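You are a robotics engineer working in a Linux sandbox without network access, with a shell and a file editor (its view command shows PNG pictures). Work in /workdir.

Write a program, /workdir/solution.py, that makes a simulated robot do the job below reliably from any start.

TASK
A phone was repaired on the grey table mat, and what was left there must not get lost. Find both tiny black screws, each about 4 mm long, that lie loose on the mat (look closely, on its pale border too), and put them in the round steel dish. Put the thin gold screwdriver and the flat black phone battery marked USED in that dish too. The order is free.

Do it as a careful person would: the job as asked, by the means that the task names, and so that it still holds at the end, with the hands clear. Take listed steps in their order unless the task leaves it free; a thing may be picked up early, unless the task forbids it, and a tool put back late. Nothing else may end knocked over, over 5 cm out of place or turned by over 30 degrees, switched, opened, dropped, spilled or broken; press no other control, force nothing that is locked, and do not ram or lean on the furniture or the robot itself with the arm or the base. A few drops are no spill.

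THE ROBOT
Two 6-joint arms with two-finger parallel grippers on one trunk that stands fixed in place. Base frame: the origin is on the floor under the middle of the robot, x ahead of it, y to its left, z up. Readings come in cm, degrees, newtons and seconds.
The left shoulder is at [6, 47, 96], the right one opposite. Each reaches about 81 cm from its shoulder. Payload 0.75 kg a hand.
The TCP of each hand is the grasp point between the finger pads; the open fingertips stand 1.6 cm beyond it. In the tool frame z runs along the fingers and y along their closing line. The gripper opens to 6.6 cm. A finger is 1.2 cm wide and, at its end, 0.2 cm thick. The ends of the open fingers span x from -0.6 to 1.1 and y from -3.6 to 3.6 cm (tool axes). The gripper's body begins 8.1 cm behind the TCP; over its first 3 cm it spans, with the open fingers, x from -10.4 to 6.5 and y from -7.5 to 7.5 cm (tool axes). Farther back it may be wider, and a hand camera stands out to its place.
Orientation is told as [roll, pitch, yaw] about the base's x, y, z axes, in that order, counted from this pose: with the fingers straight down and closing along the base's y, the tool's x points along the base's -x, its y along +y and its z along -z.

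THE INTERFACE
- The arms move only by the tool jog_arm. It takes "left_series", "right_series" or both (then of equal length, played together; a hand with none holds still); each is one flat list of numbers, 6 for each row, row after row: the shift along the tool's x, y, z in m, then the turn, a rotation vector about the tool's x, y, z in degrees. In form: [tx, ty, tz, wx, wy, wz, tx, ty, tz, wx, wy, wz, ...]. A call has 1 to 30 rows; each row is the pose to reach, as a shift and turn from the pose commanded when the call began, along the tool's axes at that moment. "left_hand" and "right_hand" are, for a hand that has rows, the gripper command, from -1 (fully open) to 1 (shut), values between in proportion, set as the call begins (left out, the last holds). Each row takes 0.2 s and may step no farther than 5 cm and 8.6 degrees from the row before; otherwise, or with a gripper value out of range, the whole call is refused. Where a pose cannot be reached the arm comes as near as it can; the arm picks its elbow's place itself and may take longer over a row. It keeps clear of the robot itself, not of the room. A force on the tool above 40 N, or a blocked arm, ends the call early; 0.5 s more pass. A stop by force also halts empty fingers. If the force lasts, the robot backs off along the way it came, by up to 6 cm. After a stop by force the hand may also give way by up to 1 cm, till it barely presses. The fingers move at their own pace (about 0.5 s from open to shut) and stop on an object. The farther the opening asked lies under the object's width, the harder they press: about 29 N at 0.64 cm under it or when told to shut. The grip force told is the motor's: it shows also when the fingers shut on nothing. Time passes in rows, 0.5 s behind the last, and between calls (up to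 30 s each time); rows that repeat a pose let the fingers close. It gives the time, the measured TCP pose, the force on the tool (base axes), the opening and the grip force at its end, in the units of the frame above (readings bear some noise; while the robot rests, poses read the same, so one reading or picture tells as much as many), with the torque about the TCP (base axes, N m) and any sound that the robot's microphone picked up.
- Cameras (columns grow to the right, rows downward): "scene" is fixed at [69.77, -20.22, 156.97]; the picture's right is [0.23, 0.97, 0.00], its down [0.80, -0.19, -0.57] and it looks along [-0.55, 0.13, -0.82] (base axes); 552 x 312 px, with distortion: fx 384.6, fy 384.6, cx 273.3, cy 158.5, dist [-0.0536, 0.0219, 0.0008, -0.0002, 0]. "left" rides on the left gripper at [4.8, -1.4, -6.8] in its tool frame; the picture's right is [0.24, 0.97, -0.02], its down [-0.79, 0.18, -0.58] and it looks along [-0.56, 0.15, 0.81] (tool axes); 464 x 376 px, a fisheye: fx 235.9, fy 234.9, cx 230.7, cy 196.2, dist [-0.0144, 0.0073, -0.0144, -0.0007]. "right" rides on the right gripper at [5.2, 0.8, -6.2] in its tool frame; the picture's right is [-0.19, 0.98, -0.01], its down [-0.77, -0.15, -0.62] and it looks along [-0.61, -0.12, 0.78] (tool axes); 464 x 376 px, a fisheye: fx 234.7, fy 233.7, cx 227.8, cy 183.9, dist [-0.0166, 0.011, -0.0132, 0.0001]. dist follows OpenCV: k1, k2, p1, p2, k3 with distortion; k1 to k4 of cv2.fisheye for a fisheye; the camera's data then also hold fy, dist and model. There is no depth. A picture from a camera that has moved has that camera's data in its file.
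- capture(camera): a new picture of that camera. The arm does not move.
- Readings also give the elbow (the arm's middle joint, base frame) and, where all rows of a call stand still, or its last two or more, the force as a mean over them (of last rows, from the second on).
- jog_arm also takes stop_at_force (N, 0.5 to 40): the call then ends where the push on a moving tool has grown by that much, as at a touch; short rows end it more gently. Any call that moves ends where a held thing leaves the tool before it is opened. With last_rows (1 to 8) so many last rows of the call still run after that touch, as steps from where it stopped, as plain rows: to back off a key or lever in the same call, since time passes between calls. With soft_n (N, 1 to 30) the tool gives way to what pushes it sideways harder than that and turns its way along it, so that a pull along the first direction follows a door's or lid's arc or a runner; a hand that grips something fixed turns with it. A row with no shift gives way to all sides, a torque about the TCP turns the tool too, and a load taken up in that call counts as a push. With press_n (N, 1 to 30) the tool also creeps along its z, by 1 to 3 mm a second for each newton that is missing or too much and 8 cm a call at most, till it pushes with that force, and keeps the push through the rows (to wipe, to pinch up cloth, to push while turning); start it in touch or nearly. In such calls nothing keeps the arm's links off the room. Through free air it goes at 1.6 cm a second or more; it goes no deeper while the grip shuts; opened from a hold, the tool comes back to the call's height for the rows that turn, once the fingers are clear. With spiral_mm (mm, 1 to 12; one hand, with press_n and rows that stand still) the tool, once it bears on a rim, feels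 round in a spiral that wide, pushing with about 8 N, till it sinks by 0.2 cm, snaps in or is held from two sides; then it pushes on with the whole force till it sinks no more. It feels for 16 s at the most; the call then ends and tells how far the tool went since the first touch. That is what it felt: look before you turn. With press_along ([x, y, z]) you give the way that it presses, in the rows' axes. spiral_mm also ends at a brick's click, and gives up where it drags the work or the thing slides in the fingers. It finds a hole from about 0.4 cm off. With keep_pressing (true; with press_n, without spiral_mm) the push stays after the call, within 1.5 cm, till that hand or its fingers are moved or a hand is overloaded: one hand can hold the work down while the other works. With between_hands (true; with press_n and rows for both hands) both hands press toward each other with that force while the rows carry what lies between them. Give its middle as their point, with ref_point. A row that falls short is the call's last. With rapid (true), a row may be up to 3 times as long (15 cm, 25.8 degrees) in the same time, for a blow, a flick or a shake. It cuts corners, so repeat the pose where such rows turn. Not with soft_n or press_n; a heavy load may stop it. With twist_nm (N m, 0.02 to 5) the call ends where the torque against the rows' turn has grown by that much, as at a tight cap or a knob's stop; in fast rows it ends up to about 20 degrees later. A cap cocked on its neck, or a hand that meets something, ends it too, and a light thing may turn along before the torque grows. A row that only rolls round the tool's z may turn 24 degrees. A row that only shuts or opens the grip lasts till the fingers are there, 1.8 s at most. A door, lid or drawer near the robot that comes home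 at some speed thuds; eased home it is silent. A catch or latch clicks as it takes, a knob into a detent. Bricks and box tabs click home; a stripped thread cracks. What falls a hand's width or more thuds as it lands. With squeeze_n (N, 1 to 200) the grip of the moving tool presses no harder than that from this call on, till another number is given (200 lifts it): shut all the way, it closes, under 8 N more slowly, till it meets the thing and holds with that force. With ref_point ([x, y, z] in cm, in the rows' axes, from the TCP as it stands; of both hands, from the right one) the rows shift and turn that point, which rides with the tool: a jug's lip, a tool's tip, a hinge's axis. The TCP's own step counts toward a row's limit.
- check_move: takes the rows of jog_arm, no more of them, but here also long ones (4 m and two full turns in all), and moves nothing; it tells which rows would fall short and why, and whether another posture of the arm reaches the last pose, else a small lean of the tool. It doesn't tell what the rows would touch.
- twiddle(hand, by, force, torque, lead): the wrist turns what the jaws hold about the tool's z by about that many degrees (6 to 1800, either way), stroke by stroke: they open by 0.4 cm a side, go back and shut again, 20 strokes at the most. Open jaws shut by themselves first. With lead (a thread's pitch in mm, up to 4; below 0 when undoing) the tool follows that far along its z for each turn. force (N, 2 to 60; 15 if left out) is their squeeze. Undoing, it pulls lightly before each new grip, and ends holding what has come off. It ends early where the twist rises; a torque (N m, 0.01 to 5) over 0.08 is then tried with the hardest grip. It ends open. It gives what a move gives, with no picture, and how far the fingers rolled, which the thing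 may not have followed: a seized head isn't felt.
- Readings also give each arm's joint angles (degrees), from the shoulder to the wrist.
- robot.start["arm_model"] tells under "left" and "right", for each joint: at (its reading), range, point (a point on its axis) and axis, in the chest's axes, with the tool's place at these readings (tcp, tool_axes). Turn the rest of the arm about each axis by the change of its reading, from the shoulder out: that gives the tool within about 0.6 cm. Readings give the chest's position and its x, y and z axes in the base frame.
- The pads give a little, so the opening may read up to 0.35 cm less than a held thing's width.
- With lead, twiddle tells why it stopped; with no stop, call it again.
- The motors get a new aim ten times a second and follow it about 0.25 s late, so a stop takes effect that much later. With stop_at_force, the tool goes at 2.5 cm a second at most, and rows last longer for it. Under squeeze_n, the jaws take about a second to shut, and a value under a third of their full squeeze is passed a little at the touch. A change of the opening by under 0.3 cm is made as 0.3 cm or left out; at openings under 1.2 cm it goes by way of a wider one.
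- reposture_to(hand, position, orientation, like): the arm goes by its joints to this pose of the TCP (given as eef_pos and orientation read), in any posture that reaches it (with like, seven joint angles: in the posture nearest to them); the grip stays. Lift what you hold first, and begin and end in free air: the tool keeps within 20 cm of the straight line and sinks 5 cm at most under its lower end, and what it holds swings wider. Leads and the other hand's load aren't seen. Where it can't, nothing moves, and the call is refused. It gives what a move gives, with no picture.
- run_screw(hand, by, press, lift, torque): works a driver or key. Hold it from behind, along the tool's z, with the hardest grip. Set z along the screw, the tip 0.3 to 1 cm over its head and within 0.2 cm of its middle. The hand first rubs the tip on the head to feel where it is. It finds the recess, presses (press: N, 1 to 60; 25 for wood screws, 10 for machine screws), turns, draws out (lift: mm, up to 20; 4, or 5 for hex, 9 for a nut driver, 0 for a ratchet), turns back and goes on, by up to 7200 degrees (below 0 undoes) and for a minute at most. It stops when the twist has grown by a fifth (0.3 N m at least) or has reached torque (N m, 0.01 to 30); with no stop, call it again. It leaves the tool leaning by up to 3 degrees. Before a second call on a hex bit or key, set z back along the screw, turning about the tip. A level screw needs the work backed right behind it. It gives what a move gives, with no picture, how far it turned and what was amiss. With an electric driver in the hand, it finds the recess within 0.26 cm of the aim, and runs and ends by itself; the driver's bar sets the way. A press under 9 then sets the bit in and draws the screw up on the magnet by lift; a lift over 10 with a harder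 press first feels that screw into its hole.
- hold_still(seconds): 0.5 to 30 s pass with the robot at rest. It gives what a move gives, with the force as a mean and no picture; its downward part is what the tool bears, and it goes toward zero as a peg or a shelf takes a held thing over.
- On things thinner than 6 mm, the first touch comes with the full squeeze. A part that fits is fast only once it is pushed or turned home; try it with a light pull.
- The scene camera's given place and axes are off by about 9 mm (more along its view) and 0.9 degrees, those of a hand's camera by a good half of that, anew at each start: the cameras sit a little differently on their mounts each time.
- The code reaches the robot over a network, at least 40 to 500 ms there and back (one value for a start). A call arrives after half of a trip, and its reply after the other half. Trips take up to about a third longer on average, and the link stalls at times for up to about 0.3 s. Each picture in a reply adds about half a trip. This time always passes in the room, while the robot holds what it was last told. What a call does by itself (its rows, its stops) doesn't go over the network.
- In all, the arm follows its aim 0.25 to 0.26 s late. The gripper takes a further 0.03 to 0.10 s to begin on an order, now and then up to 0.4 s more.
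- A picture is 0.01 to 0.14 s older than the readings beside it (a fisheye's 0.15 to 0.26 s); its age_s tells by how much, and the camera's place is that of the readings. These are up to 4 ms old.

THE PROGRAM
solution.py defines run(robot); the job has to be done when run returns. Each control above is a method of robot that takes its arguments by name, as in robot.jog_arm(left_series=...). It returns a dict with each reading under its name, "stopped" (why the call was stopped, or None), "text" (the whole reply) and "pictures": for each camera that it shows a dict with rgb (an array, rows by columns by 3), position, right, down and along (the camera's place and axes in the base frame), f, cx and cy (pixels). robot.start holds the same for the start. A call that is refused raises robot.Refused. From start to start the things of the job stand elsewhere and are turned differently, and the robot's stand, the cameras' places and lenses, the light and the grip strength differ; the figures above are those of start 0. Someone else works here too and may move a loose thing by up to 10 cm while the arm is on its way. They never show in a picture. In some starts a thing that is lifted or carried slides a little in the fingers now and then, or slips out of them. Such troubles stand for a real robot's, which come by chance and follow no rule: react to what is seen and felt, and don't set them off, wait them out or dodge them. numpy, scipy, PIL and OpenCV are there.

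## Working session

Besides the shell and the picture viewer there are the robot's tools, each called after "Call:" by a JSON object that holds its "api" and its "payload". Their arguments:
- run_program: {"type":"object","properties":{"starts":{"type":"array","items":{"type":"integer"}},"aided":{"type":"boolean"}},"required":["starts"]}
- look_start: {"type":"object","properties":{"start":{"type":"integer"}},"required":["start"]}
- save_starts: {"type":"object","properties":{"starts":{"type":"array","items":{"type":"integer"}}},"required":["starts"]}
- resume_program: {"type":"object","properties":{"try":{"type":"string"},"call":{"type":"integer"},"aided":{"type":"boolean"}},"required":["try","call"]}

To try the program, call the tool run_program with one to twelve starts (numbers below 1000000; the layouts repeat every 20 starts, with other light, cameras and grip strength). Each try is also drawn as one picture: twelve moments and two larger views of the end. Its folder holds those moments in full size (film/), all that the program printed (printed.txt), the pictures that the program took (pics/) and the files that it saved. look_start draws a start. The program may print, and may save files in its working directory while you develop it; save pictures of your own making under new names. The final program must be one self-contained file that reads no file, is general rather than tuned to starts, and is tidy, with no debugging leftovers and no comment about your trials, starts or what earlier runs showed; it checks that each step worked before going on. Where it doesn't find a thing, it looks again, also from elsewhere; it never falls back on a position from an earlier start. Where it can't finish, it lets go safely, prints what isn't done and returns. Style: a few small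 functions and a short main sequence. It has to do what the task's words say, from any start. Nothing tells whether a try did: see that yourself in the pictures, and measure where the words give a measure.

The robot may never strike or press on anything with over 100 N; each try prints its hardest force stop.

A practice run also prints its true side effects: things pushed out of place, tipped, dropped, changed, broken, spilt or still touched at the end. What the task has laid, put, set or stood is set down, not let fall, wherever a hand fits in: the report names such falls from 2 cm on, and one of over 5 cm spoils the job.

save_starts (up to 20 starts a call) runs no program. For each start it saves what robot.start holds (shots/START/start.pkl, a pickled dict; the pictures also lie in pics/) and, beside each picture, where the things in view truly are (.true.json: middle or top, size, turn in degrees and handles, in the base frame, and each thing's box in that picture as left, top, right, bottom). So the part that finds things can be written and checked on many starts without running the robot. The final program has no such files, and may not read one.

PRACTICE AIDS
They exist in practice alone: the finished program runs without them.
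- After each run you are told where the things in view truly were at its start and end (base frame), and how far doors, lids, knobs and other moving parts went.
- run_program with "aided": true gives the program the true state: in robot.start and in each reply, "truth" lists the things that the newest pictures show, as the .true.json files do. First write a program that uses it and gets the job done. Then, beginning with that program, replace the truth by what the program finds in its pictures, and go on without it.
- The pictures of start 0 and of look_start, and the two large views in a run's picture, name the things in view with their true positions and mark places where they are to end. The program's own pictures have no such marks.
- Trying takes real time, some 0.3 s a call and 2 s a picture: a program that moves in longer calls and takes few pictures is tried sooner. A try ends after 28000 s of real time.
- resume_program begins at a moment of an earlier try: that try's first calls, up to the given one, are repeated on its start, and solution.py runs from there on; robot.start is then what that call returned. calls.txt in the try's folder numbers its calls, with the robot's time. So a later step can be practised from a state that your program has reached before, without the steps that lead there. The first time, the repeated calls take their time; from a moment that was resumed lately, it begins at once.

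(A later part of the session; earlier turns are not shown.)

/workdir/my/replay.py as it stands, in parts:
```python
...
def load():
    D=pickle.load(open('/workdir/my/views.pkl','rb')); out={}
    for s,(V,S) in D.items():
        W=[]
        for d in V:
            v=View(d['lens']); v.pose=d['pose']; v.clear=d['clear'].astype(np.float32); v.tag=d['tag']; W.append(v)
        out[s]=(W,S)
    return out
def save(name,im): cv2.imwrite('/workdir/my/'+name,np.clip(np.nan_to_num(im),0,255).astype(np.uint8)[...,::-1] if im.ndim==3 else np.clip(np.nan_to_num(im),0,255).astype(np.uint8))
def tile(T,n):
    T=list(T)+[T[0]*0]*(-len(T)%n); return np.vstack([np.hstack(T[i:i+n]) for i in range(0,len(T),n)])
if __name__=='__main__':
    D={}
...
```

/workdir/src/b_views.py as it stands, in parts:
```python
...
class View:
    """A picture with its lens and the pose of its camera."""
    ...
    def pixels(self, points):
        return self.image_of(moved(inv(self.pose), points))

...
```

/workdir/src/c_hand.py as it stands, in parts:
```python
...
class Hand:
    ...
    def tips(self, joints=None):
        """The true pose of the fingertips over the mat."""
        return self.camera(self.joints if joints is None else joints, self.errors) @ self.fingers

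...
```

```bash
cd /workdir && wc src/*.py && grep -v '^    call' runs/007_start13/trace.txt | cut -c1-170 | head -150
```

```text
  126   689  4917 src/a_geometry.py
  156  1009  8174 src/b_views.py
  187  1132  9972 src/c_hand.py
   75   560  4417 src/d_things.py
   97   717  5131 src/e_plan.py
  169   844  7931 src/f_job.py
  810  4951 40542 total
  view0 call4 right m242 corr [-0.98 -0.53 -0.64] ff True
  view1 call5 left m264 corr [-0.65  0.09 -0.11] ff True
locate dish 1 [-3.36 -6.64  7.57  4.02] 0.36 0.38
locate dish 1 [-3.31 -6.44  7.45  3.78] 0.48 0.52
locate battery 1 [-16.72 -22.85 317.08   0.33] 0.49 0.66
locate battery 1 [  3.35   8.3  269.36   0.35] 0.29 0.26
locate screwdriver 1 [-11.08  11.86  96.03   0.45] 0.34 0.69
locate screwdriver 1 [-10.8    9.58 276.01   0.44] 0.64 0.68
  view2 call12 right m178 corr [-0.2   0.2   0.22] ff True
  view3 call14 right m212 corr [-0.36  0.32 -0.02] ff True
  view4 call16 right m251 corr [0.   0.04 0.02] ff True
  view5 call18 right m194 corr [ 0.02  0.03 -0.01] ff True
locate dish 1 [-3.39 -6.35  7.4   3.84] 0.57 0.69
  view6 call21 right m85 corr [ 0.02 -0.01 -0.02] ff True
  view7 call23 right m175 corr [ 0.06  0.08 -0.03] ff True
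locate dish 2 [-3.42 -6.29  7.42  3.86] 0.56 0.9
sweep 49 0.0 [-20.5 -30.7]
  view8 call25 right m124 corr [0.1  0.01 0.02] ff True
sweep 48 1.08 [ -1.1 -18.5]
  view9 call27 right m89 corr [ 0.03 -0.    0.03] ff True
sweep 47 5.28 [-16.4  -3.3]
  view10 call35 right m76 corr [ 0.08 -0.04 -0.03] ff True
speck 1 3.95 [-16.29  -3.32]
  view11 call41 right m68 corr [0.03 0.   0.02] ff True
speck 2 4.58 [-16.29  -3.32]
  view12 call45 right m75 corr [0.06 0.02 0.03] ff True
speck 2 4.11 [-16.28  -3.32]
PEEK touched
  view13 call55 right m29 corr [ 0.02  0.01 -0.01] ff True
PEEK shut
  view14 call57 right m21 corr [0.01 0.04 0.03] ff True
  view15 call60 right m22 corr [0.02 0.01 0.  ] ff True
speck 1 0.0 [-18.6   -5.74]
  view16 call64 right m111 corr [-0.    0.02  0.02] ff True
locate dish 1 [-3.49 -6.41  7.3   4.11] 0.28 0.27
PEEK down
  view17 call78 right m82 corr [0.   0.   0.01] ff True
PEEK open
  view18 call80 right m89 corr [ 0.05  0.02 -0.01] ff True
  view19 call83 right m111 corr [-0.01  0.04  0.01] ff True
  view20 call86 right m120 corr [0.02 0.03 0.02] ff True
speck 2 0.51 [-6.48 -8.18]
placed screw [-6.42 -8.23  1.29] None
sweep 47 0.92 [ -1.  -18.5]
  view21 call88 right m101 corr [-0.02 -0.04  0.02] ff True
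sweep 46 4.07 [ -6.2 -25.9]
  view22 call96 right m102 corr [ 0.07  0.06 -0.  ] ff True
speck 1 4.51 [ -6.22 -25.83]
  view23 call103 right m79 corr [0.02 0.03 0.01] ff True
speck 2 3.9 [ -6.22 -25.82]
  view24 call107 right m71 corr [0.06 0.03 0.  ] ff True
speck 2 3.49 [ -6.21 -25.82]
PEEK touched
  view25 call118 right m49 corr [ 0.02 -0.02  0.02] ff True
PEEK shut
  view26 call120 right m53 corr [0.02 0.03 0.03] ff True
  view27 call123 right m65 corr [ 0.05 -0.01  0.01] ff True
speck 1 0.0 [ -8.52 -28.24]
  view28 call127 right m89 corr [0.   0.02 0.  ] ff True
locate dish 1 [-3.51 -6.45  7.21  4.26] 0.33 0.35
PEEK down
  view29 call138 right m23 corr [0.03 0.02 0.02] ff True
PEEK open
  view30 call140 right m20 corr [ 0.03 -0.01 -0.02] ff True
  view31 call143 right m40 corr [ 0.04  0.01 -0.01] ff True
  view32 call146 right m117 corr [0.04 0.01 0.01] ff True
speck 2 0.18 [-4.3  -8.81]
placed screw [-3.32 -9.28  1.47] None
  view33 call148 right m126 corr [ 0.03 -0.01 -0.01] ff True
locate battery 1 [-16.76 -22.89 317.15   0.3 ] 0.6 0.85
  view34 call150 right m118 corr [ 0.02 -0.   -0.04] ff True
  view35 call152 right m98 corr [ 0.04  0.03 -0.02] ff True
locate battery 2 [-16.76 -22.86 317.1    0.24] 0.57 0.91
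  view36 call157 right m35 corr [ 0.02 -0.03 -0.02] ff True
locate battery 1 [-16.73 -22.91 317.28   0.26] 0.47 0.81
  view37 call163 right m31 corr [-0.03 -0.03 -0.  ] ff True
locate battery 2 [-16.72 -22.9  317.3    0.26] 0.46 0.87
  view38 call169 right m29 corr [-0.01 -0.02 -0.01] ff True
locate battery 2 [-16.72 -22.91 317.33   0.27] 0.45 0.83
PEEK touched
  view39 call179 right m22 corr [0.01 0.01 0.01] ff True
PEEK shut
  view40 call181 right m17 corr [-0.02  0.01 -0.02] ff True
  view41 call184 right m19 corr [-0.01 -0.01 -0.01] ff True
locate battery 1 [-17.98 -21.35 125.75   0.35] 0.22 0.09
  view42 call191 right m89 corr [-0.   -0.02  0.  ] ff True
locate dish 1 [-3.43 -6.29  7.39  3.99] 0.41 0.35
PEEK down
  view43 call198 right m39 corr [0.02 0.04 0.03] ff True
PEEK open
  view44 call200 right m39 corr [0.02 0.02 0.02] ff True
  view45 call203 right m68 corr [0.03 0.01 0.01] ff True
  view46 call206 right m117 corr [ 0.02  0.03 -0.02] ff True
locate battery 2 [-2.72 -5.81 52.38  1.52] 0.58 0.91
placed battery [-2.74 -5.83  1.79] [-2.71809468 -5.80975716 52.37754018  1.52358815]
  view47 call208 right m176 corr [-0.07 -0.17 -0.01] ff True
locate screwdriver 1 [-10.84   9.59 276.04   0.45] 0.65 0.7
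  view48 call210 right m188 corr [ 0.02 -0.01  0.05] ff True
  view49 call212 right m173 corr [ 0.03 -0.01  0.02] ff True
locate screwdriver 2 [-10.83   9.59 276.04   0.47] 0.66 0.73
  view50 call218 left m299 corr [-0.53 -0.57 -0.22] ff True
  view51 call220 left m155 corr [ 0.17 -0.29 -0.01] ff True
  view52 call222 left m243 corr [-0.14  0.02 -0.08] ff True
  view53 call226 left m87 corr [-0.07  0.01  0.05] ff True
locate screwdriver 1 [-10.77   9.48 276.34   0.43] 0.66 0.44
  view54 call231 left m27 corr [ 0.03 -0.02 -0.03] ff True
locate screwdriver 2 [-10.77   9.48 276.34   0.43] 0.33 0.44
  view55 call235 left m20 corr [ 0.01  0.   -0.04] ff True
locate screwdriver 2 [ -3.52   6.61 302.21   0.44] 0.16 0.12
PEEK trouble
  view56 call236 left m20 corr [-0.  0. -0.] ff True
  view57 call242 left m170 corr [0.04 0.01 0.  ] ff True
locate screwdriver 1 [ -4.     6.4  297.41   0.44] 0.61 0.54
  view58 call244 left m149 corr [-0.07 -0.02 -0.06] ff True
  view59 call246 left m105 corr [-0.05 -0.02  0.06] ff True
locate screwdriver 2 [ -4.08   6.52 296.66   0.41] 0.67 0.59
  view60 call250 left m151 corr [ 0.02  0.01 -0.05] ff True
locate screwdriver 1 [ -4.02   6.5  297.03   0.45] 0.66 0.42
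  view61 call259 left m110 corr [ 0.04 -0.02  0.02] ff True
locate screwdriver 2 [ -4.03   6.5  297.04   0.45] 0.66 0.44
  view62 call266 left m77 corr [ 0.02 -0.03 -0.  ] ff True
locate screwdriver 2 [ -4.03   6.49 297.12   0.45] 0.65 0.44
PEEK touched
  view63 call276 left m29 corr [ 0.01 -0.02 -0.  ] ff True
PEEK shut
  view64 call278 left m1 corr [ 0.03 -0.02  0.01] ff True
  view65 call281 left m25 corr [ 0.04 -0.07  0.03] ff True
locate screwdriver 1 [ -3.59   6.15 296.85   0.45] 0.32 0.22
  view66 call285 left m37 corr [-0.01 -0.05  0.03] ff True
locate dish 1 [-3.4  -6.42  7.46  3.97] 0.3 0.44
PEEK down
  view67 call300 left m4 corr [ 0.02 -0.01 -0.01] ff True
PEEK open
  view68 call302 left m29 corr [ 0.03 -0.01 -0.01] ff True
  view69 call305 left m37 corr [ 0.01 -0.02 -0.02] ff True
  view70 call310 left m65 corr [-0.01 -0.02 -0.04] ff True
locate screwdriver 2 [ -2.    -6.04 310.17   1.5 ] 0.64 0.85
placed screwdriver [-2.91 -6.4   2.32] [ -1.99698608  -6.04314128 310.1706152    1.49566162]
  view71 call312 left m87 corr [ 0.03 -0.04 -0.07] ff True
  view72 call314 left m171 corr [ 0.   -0.03  0.01] ff True
locate dish 2 [-3.42 -6.39  7.4   4.02] 0.51 0.86
```

View /workdir/runs/007_start13/film.png

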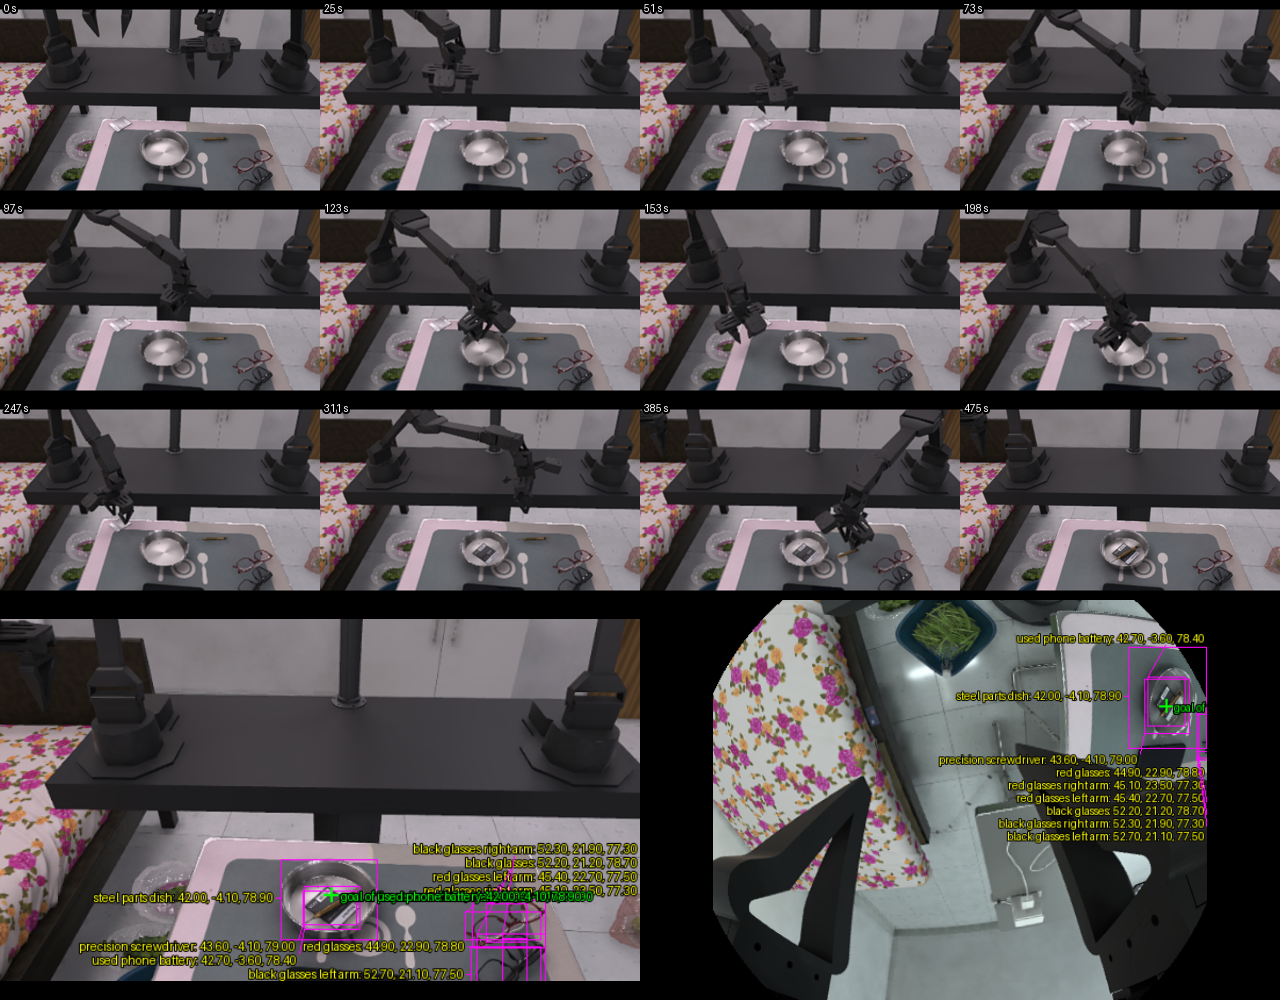

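```bash
cd /workdir/my && cat > lg.py <<'EOF'
from replay import *
def getlog(run):
    import os
    L=pickle.load(open(glob.glob(f'/workdir/runs/{run}/log.pkl')[-1],'rb')); V=[]
    for l in L:
        if l['what']=='view':
            v=View(l['lens']); v.pose=l['pose']; v.clear=np.unpackbits(l['clear'])[:v.grey.size].reshape(v.grey.shape).astype(np.float32)
            v.tips,v.tag,v.opening,v.side,v.truth,v.call=l['tips'],l['tag'],l['opening'],l['side'],l['truth'],l['call']; v.n=len(V); V.append(v)
    return L,V
def crop(v,point=None,half=40,size=240,text='',gain=True):
    c=v.pixels(v.tips[:3,3] if point is None else np.array(point,float)); k=size/2/half
    im=cv2.warpAffine(v.rgb,np.array([[k,0,size/2-c[0]*k],[0,k,size/2-c[1]*k]]),(size,size),flags=cv2.INTER_CUBIC)
    if gain: im=255*(np.clip(im,0,255)/max(np.percentile(im,99.5),1))**.7
    im=np.ascontiguousarray(im,np.float32)
    for a,b in ((0,1),(0,-1),(1,0),(-1,0)): cv2.line(im,(size//2+a*size//2,size//2+b*size//2),(size//2+a*(size//2-10),size//2+b*(size//2-10)),(255,0,0))
    cv2.putText(im,f'{v.n} {v.tag} {text}',(2,12),0,.45,(255,255,0)); return im
if __name__=='__main__':
    import sys
    L,V=getlog(sys.argv[1])
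    save('a.png',tile([cv2.putText(V[int(i)].rgb.copy(),i,(2,14),0,.5,(255,255,0)) for i in sys.argv[2:]],3))
EOF
python3 - <<'EOF'
from lg import *
L,V=getlog('007_start13')
T=[crop(V[i]) for i in (12,13,14,15,17,18)]+[crop(V[i]) for i in (24,25,26,27,29,30)]
T+=[crop(V[i],(-6.42,-8.23,1.2)) for i in (19,20,28,32,46,71)]+[crop(V[i],(-3.32,-9.28,1.2)) for i in (28,31,32,46,71,72)]
save('a.png',tile(T,6))
for v in V:
    s=[(t['centre'],t.get('size')) for t in v.truth or [] if t['name']=='tiny screw']
    if s: print(v.n,s)
EOF
grep -n -A24 'view12 ' ../runs/007_start13/trace.txt | cut -c1-170;  grep -A20 'view16 ' ../runs/007_start13/trace.txt | cut -c1-170
```

```text
16 [([38.6, -23.6, 77.1], [0.3, 0.3, 0.4])]
20 [([38.6, -23.6, 77.1], [0.3, 0.3, 0.4])]
29 [([38.7, -5.9, 78.4], [0.3, 0.3, 0.4])]
36 [([38.7, -5.9, 78.4], [0.3, 0.3, 0.4])]
43 [([38.7, -5.9, 78.4], [0.3, 0.3, 0.4])]
44 [([38.7, -5.9, 78.4], [0.3, 0.3, 0.4])]
45 [([38.7, -5.9, 78.4], [0.3, 0.3, 0.4])]
67 [([38.7, -5.9, 78.4], [0.3, 0.3, 0.4])]
68 [([38.7, -5.9, 78.4], [0.3, 0.3, 0.4])]
69 [([38.7, -5.9, 78.4], [0.3, 0.3, 0.4])]
53:  view12 call45 right m75 corr [0.06 0.02 0.03] ff True
54-speck 2 4.11 [-16.28  -3.32]
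55-    call46 r n2 [-16.39  -3.34   1.95] tilt 0 lag [ 0.11 -0.35  0.04  0.05 -0.18  0.16] el 72 fz 4.0 op 1.59 {'right_hand': 0.5151515151515151}
56-    call47 r n2 [-16.24  -3.33   1.32] tilt 0 lag [-0.04 -0.33  0.01 -0.03 -0.07  0.24] el 72 fz 4.1 op 1.59 
57-    call48 r n2 [-16.24  -3.35   0.78] tilt 0 lag [ 0.2  -0.29 -0.02  0.19 -0.08  0.05] el 73 fz 4.4 op 1.59 
58-    call49 r n2 [-16.32  -3.34   0.39] tilt 0 lag [ 0.17 -0.34 -0.04  0.21 -0.09 -0.02] el 73 fz 4.5 op 1.59 
59-    call50 r n1 [-16.29  -3.28   0.39] tilt 0 lag [ 0.16 -0.18 -0.02  0.22 -0.06 -0.03] el 73 fz 5.3 op 1.59 
60-    call51 r n1 [-16.34  -3.3    0.11] tilt 0 lag [ 0.13 -0.31 -0.05  0.21 -0.   -0.05] el 73 fz 4.6 op 1.59 
61-    call52 r n1 [-16.31  -3.27   0.03] tilt 0 lag [ 0.15 -0.25 -0.02  0.22  0.   -0.04] el 73 fz 4.8 op 1.59 
62-    call53 r n1 [-16.31  -3.27  -0.07] tilt 0 lag [ 0.15 -0.26  0.12  0.21 -0.22 -0.04] el 73 fz 8.9 op 1.59 
63-    call54 r n1 [-16.3   -3.26  -0.08] tilt 0 lag [ 0.15 -0.08  0.06  0.22 -0.25 -0.04] el 73 fz 14.0 op 1.59 
64-PEEK touched
65-  view13 call55 right m29 corr [ 0.02  0.01 -0.01] ff True
66-    call56 r n2 [-16.38  -3.21  -0.11] tilt 0 lag [ 0.08 -0.13  0.09  0.1  -0.22 -0.05] el 73 fz 6.1 op 0.2 {'right_hand': 1.0, 'squeeze_n': 6}
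67-PEEK shut
68-  view14 call57 right m21 corr [0.01 0.04 0.03] ff True
69-    call58 r n3 [-16.44  -3.24   0.72] tilt 0 lag [ 0.08 -2.9  -0.88 -0.01  0.39 -0.01] el 73 fz -9.0 op 0.2 
70-    call59 r n3 [-16.41  -3.21   2.51] tilt 0 lag [ 0.2  -2.95 -0.76 -0.16  0.1   0.32] el 72 fz -8.1 op 0.2 
71-  view15 call60 right m22 corr [0.02 0.01 0.  ] ff True
72-speck 1 0.0 [-18.6   -5.74]
73-    call61 r n3 [-16.41  -3.2    3.52] tilt 0 lag [ 0.19 -2.95 -0.74 -0.15  0.05  0.29] el 71 fz -9.6 op 0.2 
74-    call62 r n3 [-16.43  -3.2    5.38] tilt 0 lag [ 0.19 -2.94 -0.75 -0.23 -0.    0.23] el 70 fz -9.1 op 0.2 
75-    call63 r n10 [-6.52 -8.08  5.38] tilt 0 lag [-0.14 -0.53 -0.43  0.04 -0.29  0.01] el 67 fz 1.1 op 0.2 
76-  view16 call64 right m111 corr [-0.    0.02  0.02] ff True
77-locate dish 1 [-3.49 -6.41  7.3   4.11] 0.28 0.27
  view16 call64 right m111 corr [-0.    0.02  0.02] ff True
locate dish 1 [-3.49 -6.41  7.3   4.11] 0.28 0.27
    call65 r n3 [-6.44 -7.93  4.13] tilt 0 lag [-0.15 -0.43  0.35  0.18 -0.27  0.32] el 68 fz 5.1 op 0.2 
    call66 r n3 [-6.55 -8.08  2.56] tilt 0 lag [-0.14 -0.49  0.51  0.02 -0.46  0.14] el 68 fz 5.6 op 0.2 
    call67 r n2 [-6.56 -8.11  1.94] tilt 0 lag [-0.12 -0.28  0.1  -0.02 -0.05 -0.14] el 69 fz 5.6 op 0.2 
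    call68 r n2 [-6.62 -8.16  1.42] tilt 0 lag [-0.14 -0.43 -0.62 -0.05 -0.13 -0.31] el 69 fz 2.5 op 0.2 
    call69 r n2 [-6.5  -8.11  1.53] tilt 0 lag [-0.07 -3.04 -0.65 -0.08  0.01  0.09] el 69 fz -7.7 op 0.2 
    call70 r n2 [-6.47 -8.03  1.82] tilt 0 lag [ 0.22 -2.83 -0.69 -0.13  0.14  0.6 ] el 69 fz -7.5 op 0.2 
    call71 r n2 [-6.56 -8.01  1.77] tilt 0 lag [ 0.08 -0.34 -0.6   0.06  0.07  0.01] el 69 fz 3.4 op 0.2 
    call72 r n2 [-6.55 -8.04  1.66] tilt 0 lag [-0.18 -0.29  0.06  0.15  0.07 -0.19] el 69 fz 5.8 op 0.2 
    call73 r n1 [-6.57 -8.04  1.55] tilt 0 lag [-0.2  -0.23  0.02  0.15  0.04 -0.21] el 69 fz 6.0 op 0.2 
    call74 r n1 [-6.59 -8.08  1.38] tilt 0 lag [-0.19 -0.16 -0.16  0.14  0.15 -0.2 ] el 69 fz 5.0 op 0.2 
    call75 r n1 [-6.57 -8.09  1.27] tilt 0 lag [-0.17 -0.13 -0.14  0.14  0.1  -0.17] el 69 fz 7.5 op 0.2 
    call76 r n1 [-6.56 -8.08  1.26] tilt 0 lag [-0.17 -0.02 -0.05  0.14 -0.1  -0.17] el 69 fz 12.0 op 0.2 
    call77 r n1 [-6.55 -8.08  1.25] tilt 0 lag [-0.16  0.17 -0.12  0.14 -0.12 -0.16] el 69 fz 11.8 op 0.2 
PEEK down
  view17 call78 right m82 corr [0.   0.   0.01] ff True
    call79 r n2 [-6.42 -8.23  1.29] tilt 0 lag [-0.02  0.18 -0.1   0.36 -0.24 -0.21] el 69 fz 0.6 op 1.59 {'right_hand': 0.5151515151515151}
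PEEK open
  view18 call80 right m89 corr [ 0.05  0.02 -0.01] ff True
    call81 r n3 [-6.46 -8.18  2.2 ] tilt 0 lag [ 0.   -3.05 -0.34  0.04 -0.22 -0.06] el 69 fz -8.4 op 1.62 
```

View /workdir/my/a.png

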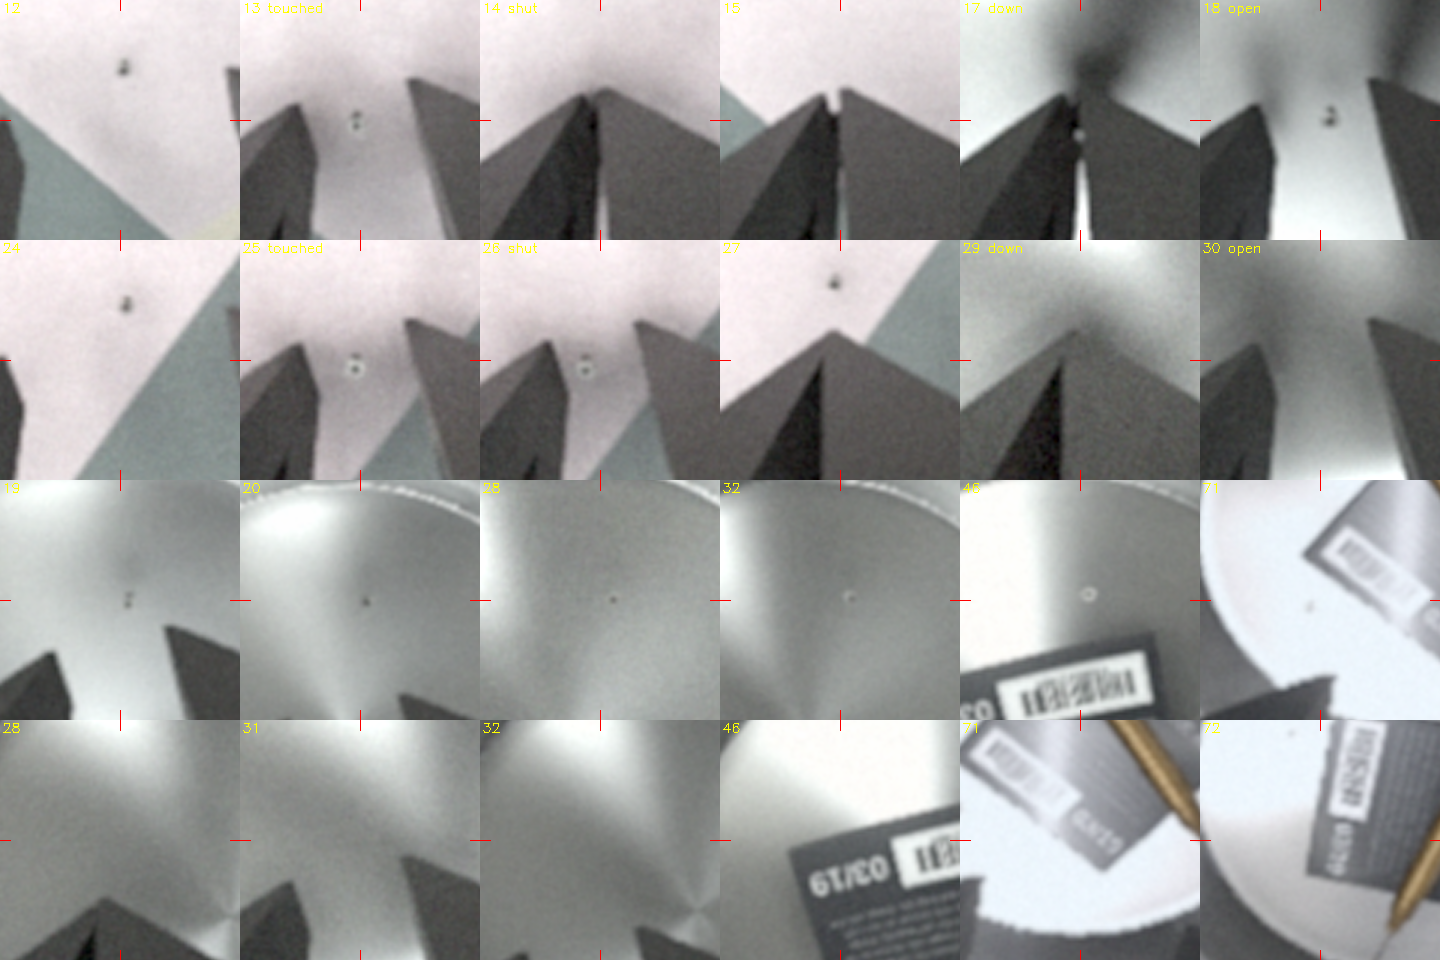

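```bash
cd /workdir && grep -v 'view\|speck\|locate' runs/007_start13/trace.txt | grep -B6 -A4 'PEEK touched\|PEEK down' | sed 's/tilt //; s/{.*//; s/  */ /g' | tail -n +24 | cut -c1-120
```

```text
--
 call112 r n1 [ -6.27 -25.78 0.39] 0 lag [ 0.08 -0.12 0.22 -0.48 -0.28 0.69] el 107 fz 5.2 op 1.51 
 call113 r n1 [ -6.26 -25.77 0.24] 0 lag [ 0.08 -0.14 0.25 -0.49 -0.3 0.69] el 107 fz 6.0 op 1.51 
 call114 r n1 [ -6.27 -25.78 0.11] 0 lag [ 0.08 -0.09 0.22 -0.49 -0.31 0.7 ] el 108 fz 6.3 op 1.51 
 call115 r n1 [ -6.26 -25.74 -0.08] 0 lag [ 0.05 -0.2 0.32 -0.49 -0.3 0.67] el 107 fz 8.4 op 1.51 
 call116 r n1 [ -6.26 -25.74 -0.08] 0 lag [ 0.05 0. 0.34 -0.5 -0.52 0.67] el 107 fz 9.2 op 1.51 
 call117 r n1 [ -6.25 -25.73 -0.09] 0 lag [ 0.07 0.22 0.29 -0.52 -0.6 0.71] el 108 fz 13.7 op 1.51 
PEEK touched
 call119 r n2 [ -6.34 -25.69 -0.1 ] 0 lag [-0.07 0.29 0.15 -0.55 -0.41 0.59] el 108 fz 16.4 op 1.22 
PEEK shut
 call121 r n3 [ -6.23 -25.62 0.9 ] 0 lag [-0.14 -2.51 -0.47 -0.23 0.05 0.09] el 107 fz -10.8 op 0.0 
 call122 r n3 [ -6.21 -25.56 2.64] 1 lag [-0.22 -2.3 -0.49 0.1 0.3 -0.04] el 107 fz -9.5 op 0.0 
--
 call132 r n2 [-3.28 -9.15 1.85] 0 lag [-0.18 -0.67 -0.27 0.21 0.06 -0.43] el 64 fz 3.2 op 0.0 
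 call133 r n2 [-3.37 -9.26 1.73] 0 lag [-0.15 -2.6 0.43 0.15 -0.37 -0.13] el 64 fz -3.0 op 0.0 
 call134 r n2 [-3.44 -9.3 1.59] 0 lag [ 0.1 -2.71 0.56 -0.26 -0.51 0.26] el 65 fz -4.0 op 0.0 
 call135 r n1 [-3.41 -9.28 1.58] 0 lag [ 0.1 -2.57 0.57 -0.27 -0.56 0.27] el 65 fz -2.4 op 0.0 
 call136 r n1 [-3.43 -9.33 1.44] 0 lag [ 0.12 -2.45 0.35 -0.27 -0.47 0.29] el 65 fz -2.8 op 0.0 
 call137 r n1 [-3.43 -9.34 1.44] 0 lag [ 0.13 -2.3 0.37 -0.27 -0.64 0.29] el 65 fz -1.7 op 0.0 
PEEK down
 call139 r n2 [-3.32 -9.28 1.47] 0 lag [ 0.07 -2.33 0.48 0.04 -0.5 0.11] el 65 fz -2.0 op 1.59 
PEEK open
 call141 r n3 [-3.45 -9.46 2.05] 0 lag [ 0.05 -3.11 -0.34 0.09 -0.12 0.07] el 65 fz -7.2 op 1.59 
 call142 r n3 [-3.38 -9.31 3.39] 0 lag [ 0.06 -3.34 -0.12 -0.04 -0.47 0.03] el 64 fz -9.1 op 1.59 
--
 call173 r n2 [-16.7 -22.96 0.42] 0 lag [ 0.15 -0.16 0.3 0.24 -0.16 -0.38] el 122 fz 5.7 op 6.58 
 call174 r n1 [-16.75 -22.98 0.24] 0 lag [ 0.11 -0.14 0.18 0.24 -0.06 -0.42] el 122 fz 6.1 op 6.58 
 call175 r n1 [-16.8 -22.94 0.11] 0 lag [-0. -0.11 0.18 0.24 -0.09 -0.42] el 122 fz 7.2 op 6.58 
 call176 r n1 [-16.81 -22.97 -0.01] 0 lag [ 0.01 0.02 0.04 0.24 0.02 -0.41] el 122 fz 6.3 op 6.58 
 call177 r n1 [-16.79 -22.96 -0.05] 0 lag [-0.03 0.16 0.11 0.41 -0.19 -0.59] el 122 fz 13.0 op 6.58 
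 call178 r n1 [-16.79 -22.96 -0.06] 0 lag [-0.03 0.38 0.13 0.41 -0.44 -0.59] el 122 fz 14.5 op 6.61 
PEEK touched
 call180 r n2 [-16.88 -23.05 -0.05] 0 lag [ 0.09 0.45 0.01 0.07 -0.58 -0.2 ] el 122 fz 20.3 op 5.42 
PEEK shut
 call182 r n3 [-16.97 -23.03 0.92] 0 lag [-0. -2.27 -0.36 -0.06 -0.28 0.17] el 122 fz -11.8 op 5.39 
 call183 r n3 [-16.93 -23.06 2.45] 0 lag [-0.08 -2.25 -0.54 -0.45 -0.01 0.22] el 122 fz -11.2 op 5.39 
--
 call192 r n3 [-3.01 -6.06 4.22] 0 lag [-0.12 -0.71 0.35 0.11 -0.52 0.05] el 51 fz 4.2 op 5.39 
 call193 r n3 [-2.82 -5.92 2.73] 0 lag [-0.04 -0.71 0.73 -0.16 -0.51 0.15] el 51 fz 5.2 op 5.39 
 call194 r n2 [-2.99 -6.09 1.97] 0 lag [ 0.07 -0.46 0.29 0.08 -0.2 -0.13] el 52 fz 6.3 op 5.39 
 call195 r n2 [-3.18 -6.19 1.32] 1 lag [-0.16 -0.61 -0.37 0.06 -0.21 0.03] el 52 fz 1.9 op 5.39 
 call196 r n2 [-2.98 -5.99 1.7 ] 0 lag [-0.21 -3.34 0.07 0.12 -0.58 -0.02] el 51 fz -5.9 op 5.39 
 call197 r n1 [-2.77 -5.81 1.79] 1 lag [-0.14 -3.16 0.2 0.09 -0.19 0.05] el 51 fz -5.2 op 5.39 
PEEK down
 call199 r n2 [-2.74 -5.83 1.79] 1 lag [-0.1 -3.07 0.03 0.08 -0.01 0.09] el 52 fz -5.0 op 6.61 
PEEK open
 call201 r n3 [-2.85 -5.99 2.6 ] 0 lag [-0.12 -3.47 -0.1 0.11 -0.46 0.06] el 51 fz -8.8 op 6.61 
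 call202 r n2 [-2.66 -5.76 3.59] 1 lag [-0.1 -3.16 -0.53 0.06 0.09 -0.01] el 51 fz -8.3 op 6.61 
--
 call270 l n2 [-4.51 7.4 0.35] 0 lag [ 0.18 -0.16 -0.41 -0.05 0.4 -0.01] el 75 fz 3.6 op 2.41 
 call271 l n1 [-4.53 7.38 0.25] 0 lag [ 0.16 -0.09 -0.43 -0.05 0.36 -0.03] el 75 fz 3.7 op 2.41 
 call272 l n1 [-4.7 7.5 -0.05] 0 lag [ 0.11 -0.31 -0.34 -0.04 -0.14 -0.09] el 75 fz 4.5 op 2.41 
 call273 l n1 [-4.7 7.5 -0.07] 0 lag [ 0.11 -0.18 -0.32 -0.04 -0.3 -0.09] el 75 fz 7.4 op 2.41 
 call274 l n1 [-4.7 7.5 -0.07] 0 lag [ 0.11 -0.03 -0.29 -0.04 -0.48 -0.09] el 75 fz 7.2 op 2.41 
 call275 l n1 [-4.69 7.49 -0.07] 0 lag [ 0.11 0.1 -0.21 -0.04 -0.68 -0.09] el 75 fz 10.0 op 2.41 
PEEK touched
 call277 l n2 [-4.8 7.35 -0.09] 0 lag [-0.08 0.11 -0.29 -0.08 -0.52 -0.25] el 75 fz 10.7 op 0.72 
PEEK shut
 call279 l n3 [-4.84 7.45 0.75] 1 lag [-0.05 -3.19 -0.15 -0.05 -0.39 -0.17] el 74 fz -9.7 op 0.72 
 call280 l n3 [-4.73 7.26 2.64] 0 lag [ 0.15 -2.94 -0.33 0.04 -0.07 0.06] el 74 fz -6.7 op 0.72 
--
 call294 l n1 [-3.5 -5.57 2.57] 8 lag [-0.22 -0.75 -0.59 0.18 0.31 -0. ] el 35 fz 2.4 op 0.72 
 call295 l n1 [-3.5 -5.52 2.42] 8 lag [-0.19 -0.57 -0.95 0.17 0.49 0.04] el 36 fz 2.7 op 0.72 
 call296 l n1 [-3.5 -5.53 2.42] 8 lag [-0.2 -0.51 -0.77 0.17 0.26 0.03] el 36 fz 2.5 op 0.72 
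 call297 l n1 [-3.51 -5.54 2.17] 8 lag [-0.21 -0.44 -1.12 0.16 0.63 0.03] el 36 fz 4.1 op 0.72 
 call298 l n1 [-3.51 -5.54 2.17] 8 lag [-0.21 -0.34 -1.01 0.16 0.43 0.03] el 36 fz 2.2 op 0.72 
 call299 l n1 [-3.47 -5.6 2.18] 8 lag [-0.21 -0.23 -0.95 0.15 0.46 0.04] el 36 fz 4.1 op 0.72 
PEEK down
 call301 l n2 [-3.48 -5.6 2.18] 8 lag [-0.22 -0.21 -1. 0.15 0.48 0.03] el 36 fz -0.2 op 2.41 
PEEK open
 call303 l n3 [-3.55 -5.54 3.18] 8 lag [-0.22 -3.15 -0.04 0.09 -0.44 -0. ] el 35 fz -6.5 op 2.41 
 call304 l n2 [-3.39 -5.63 3.7 ] 9 lag [-0.17 -2.71 -1.18 -0.04 0.68 0.05] el 35 fz -3.7 op 2.41 
```

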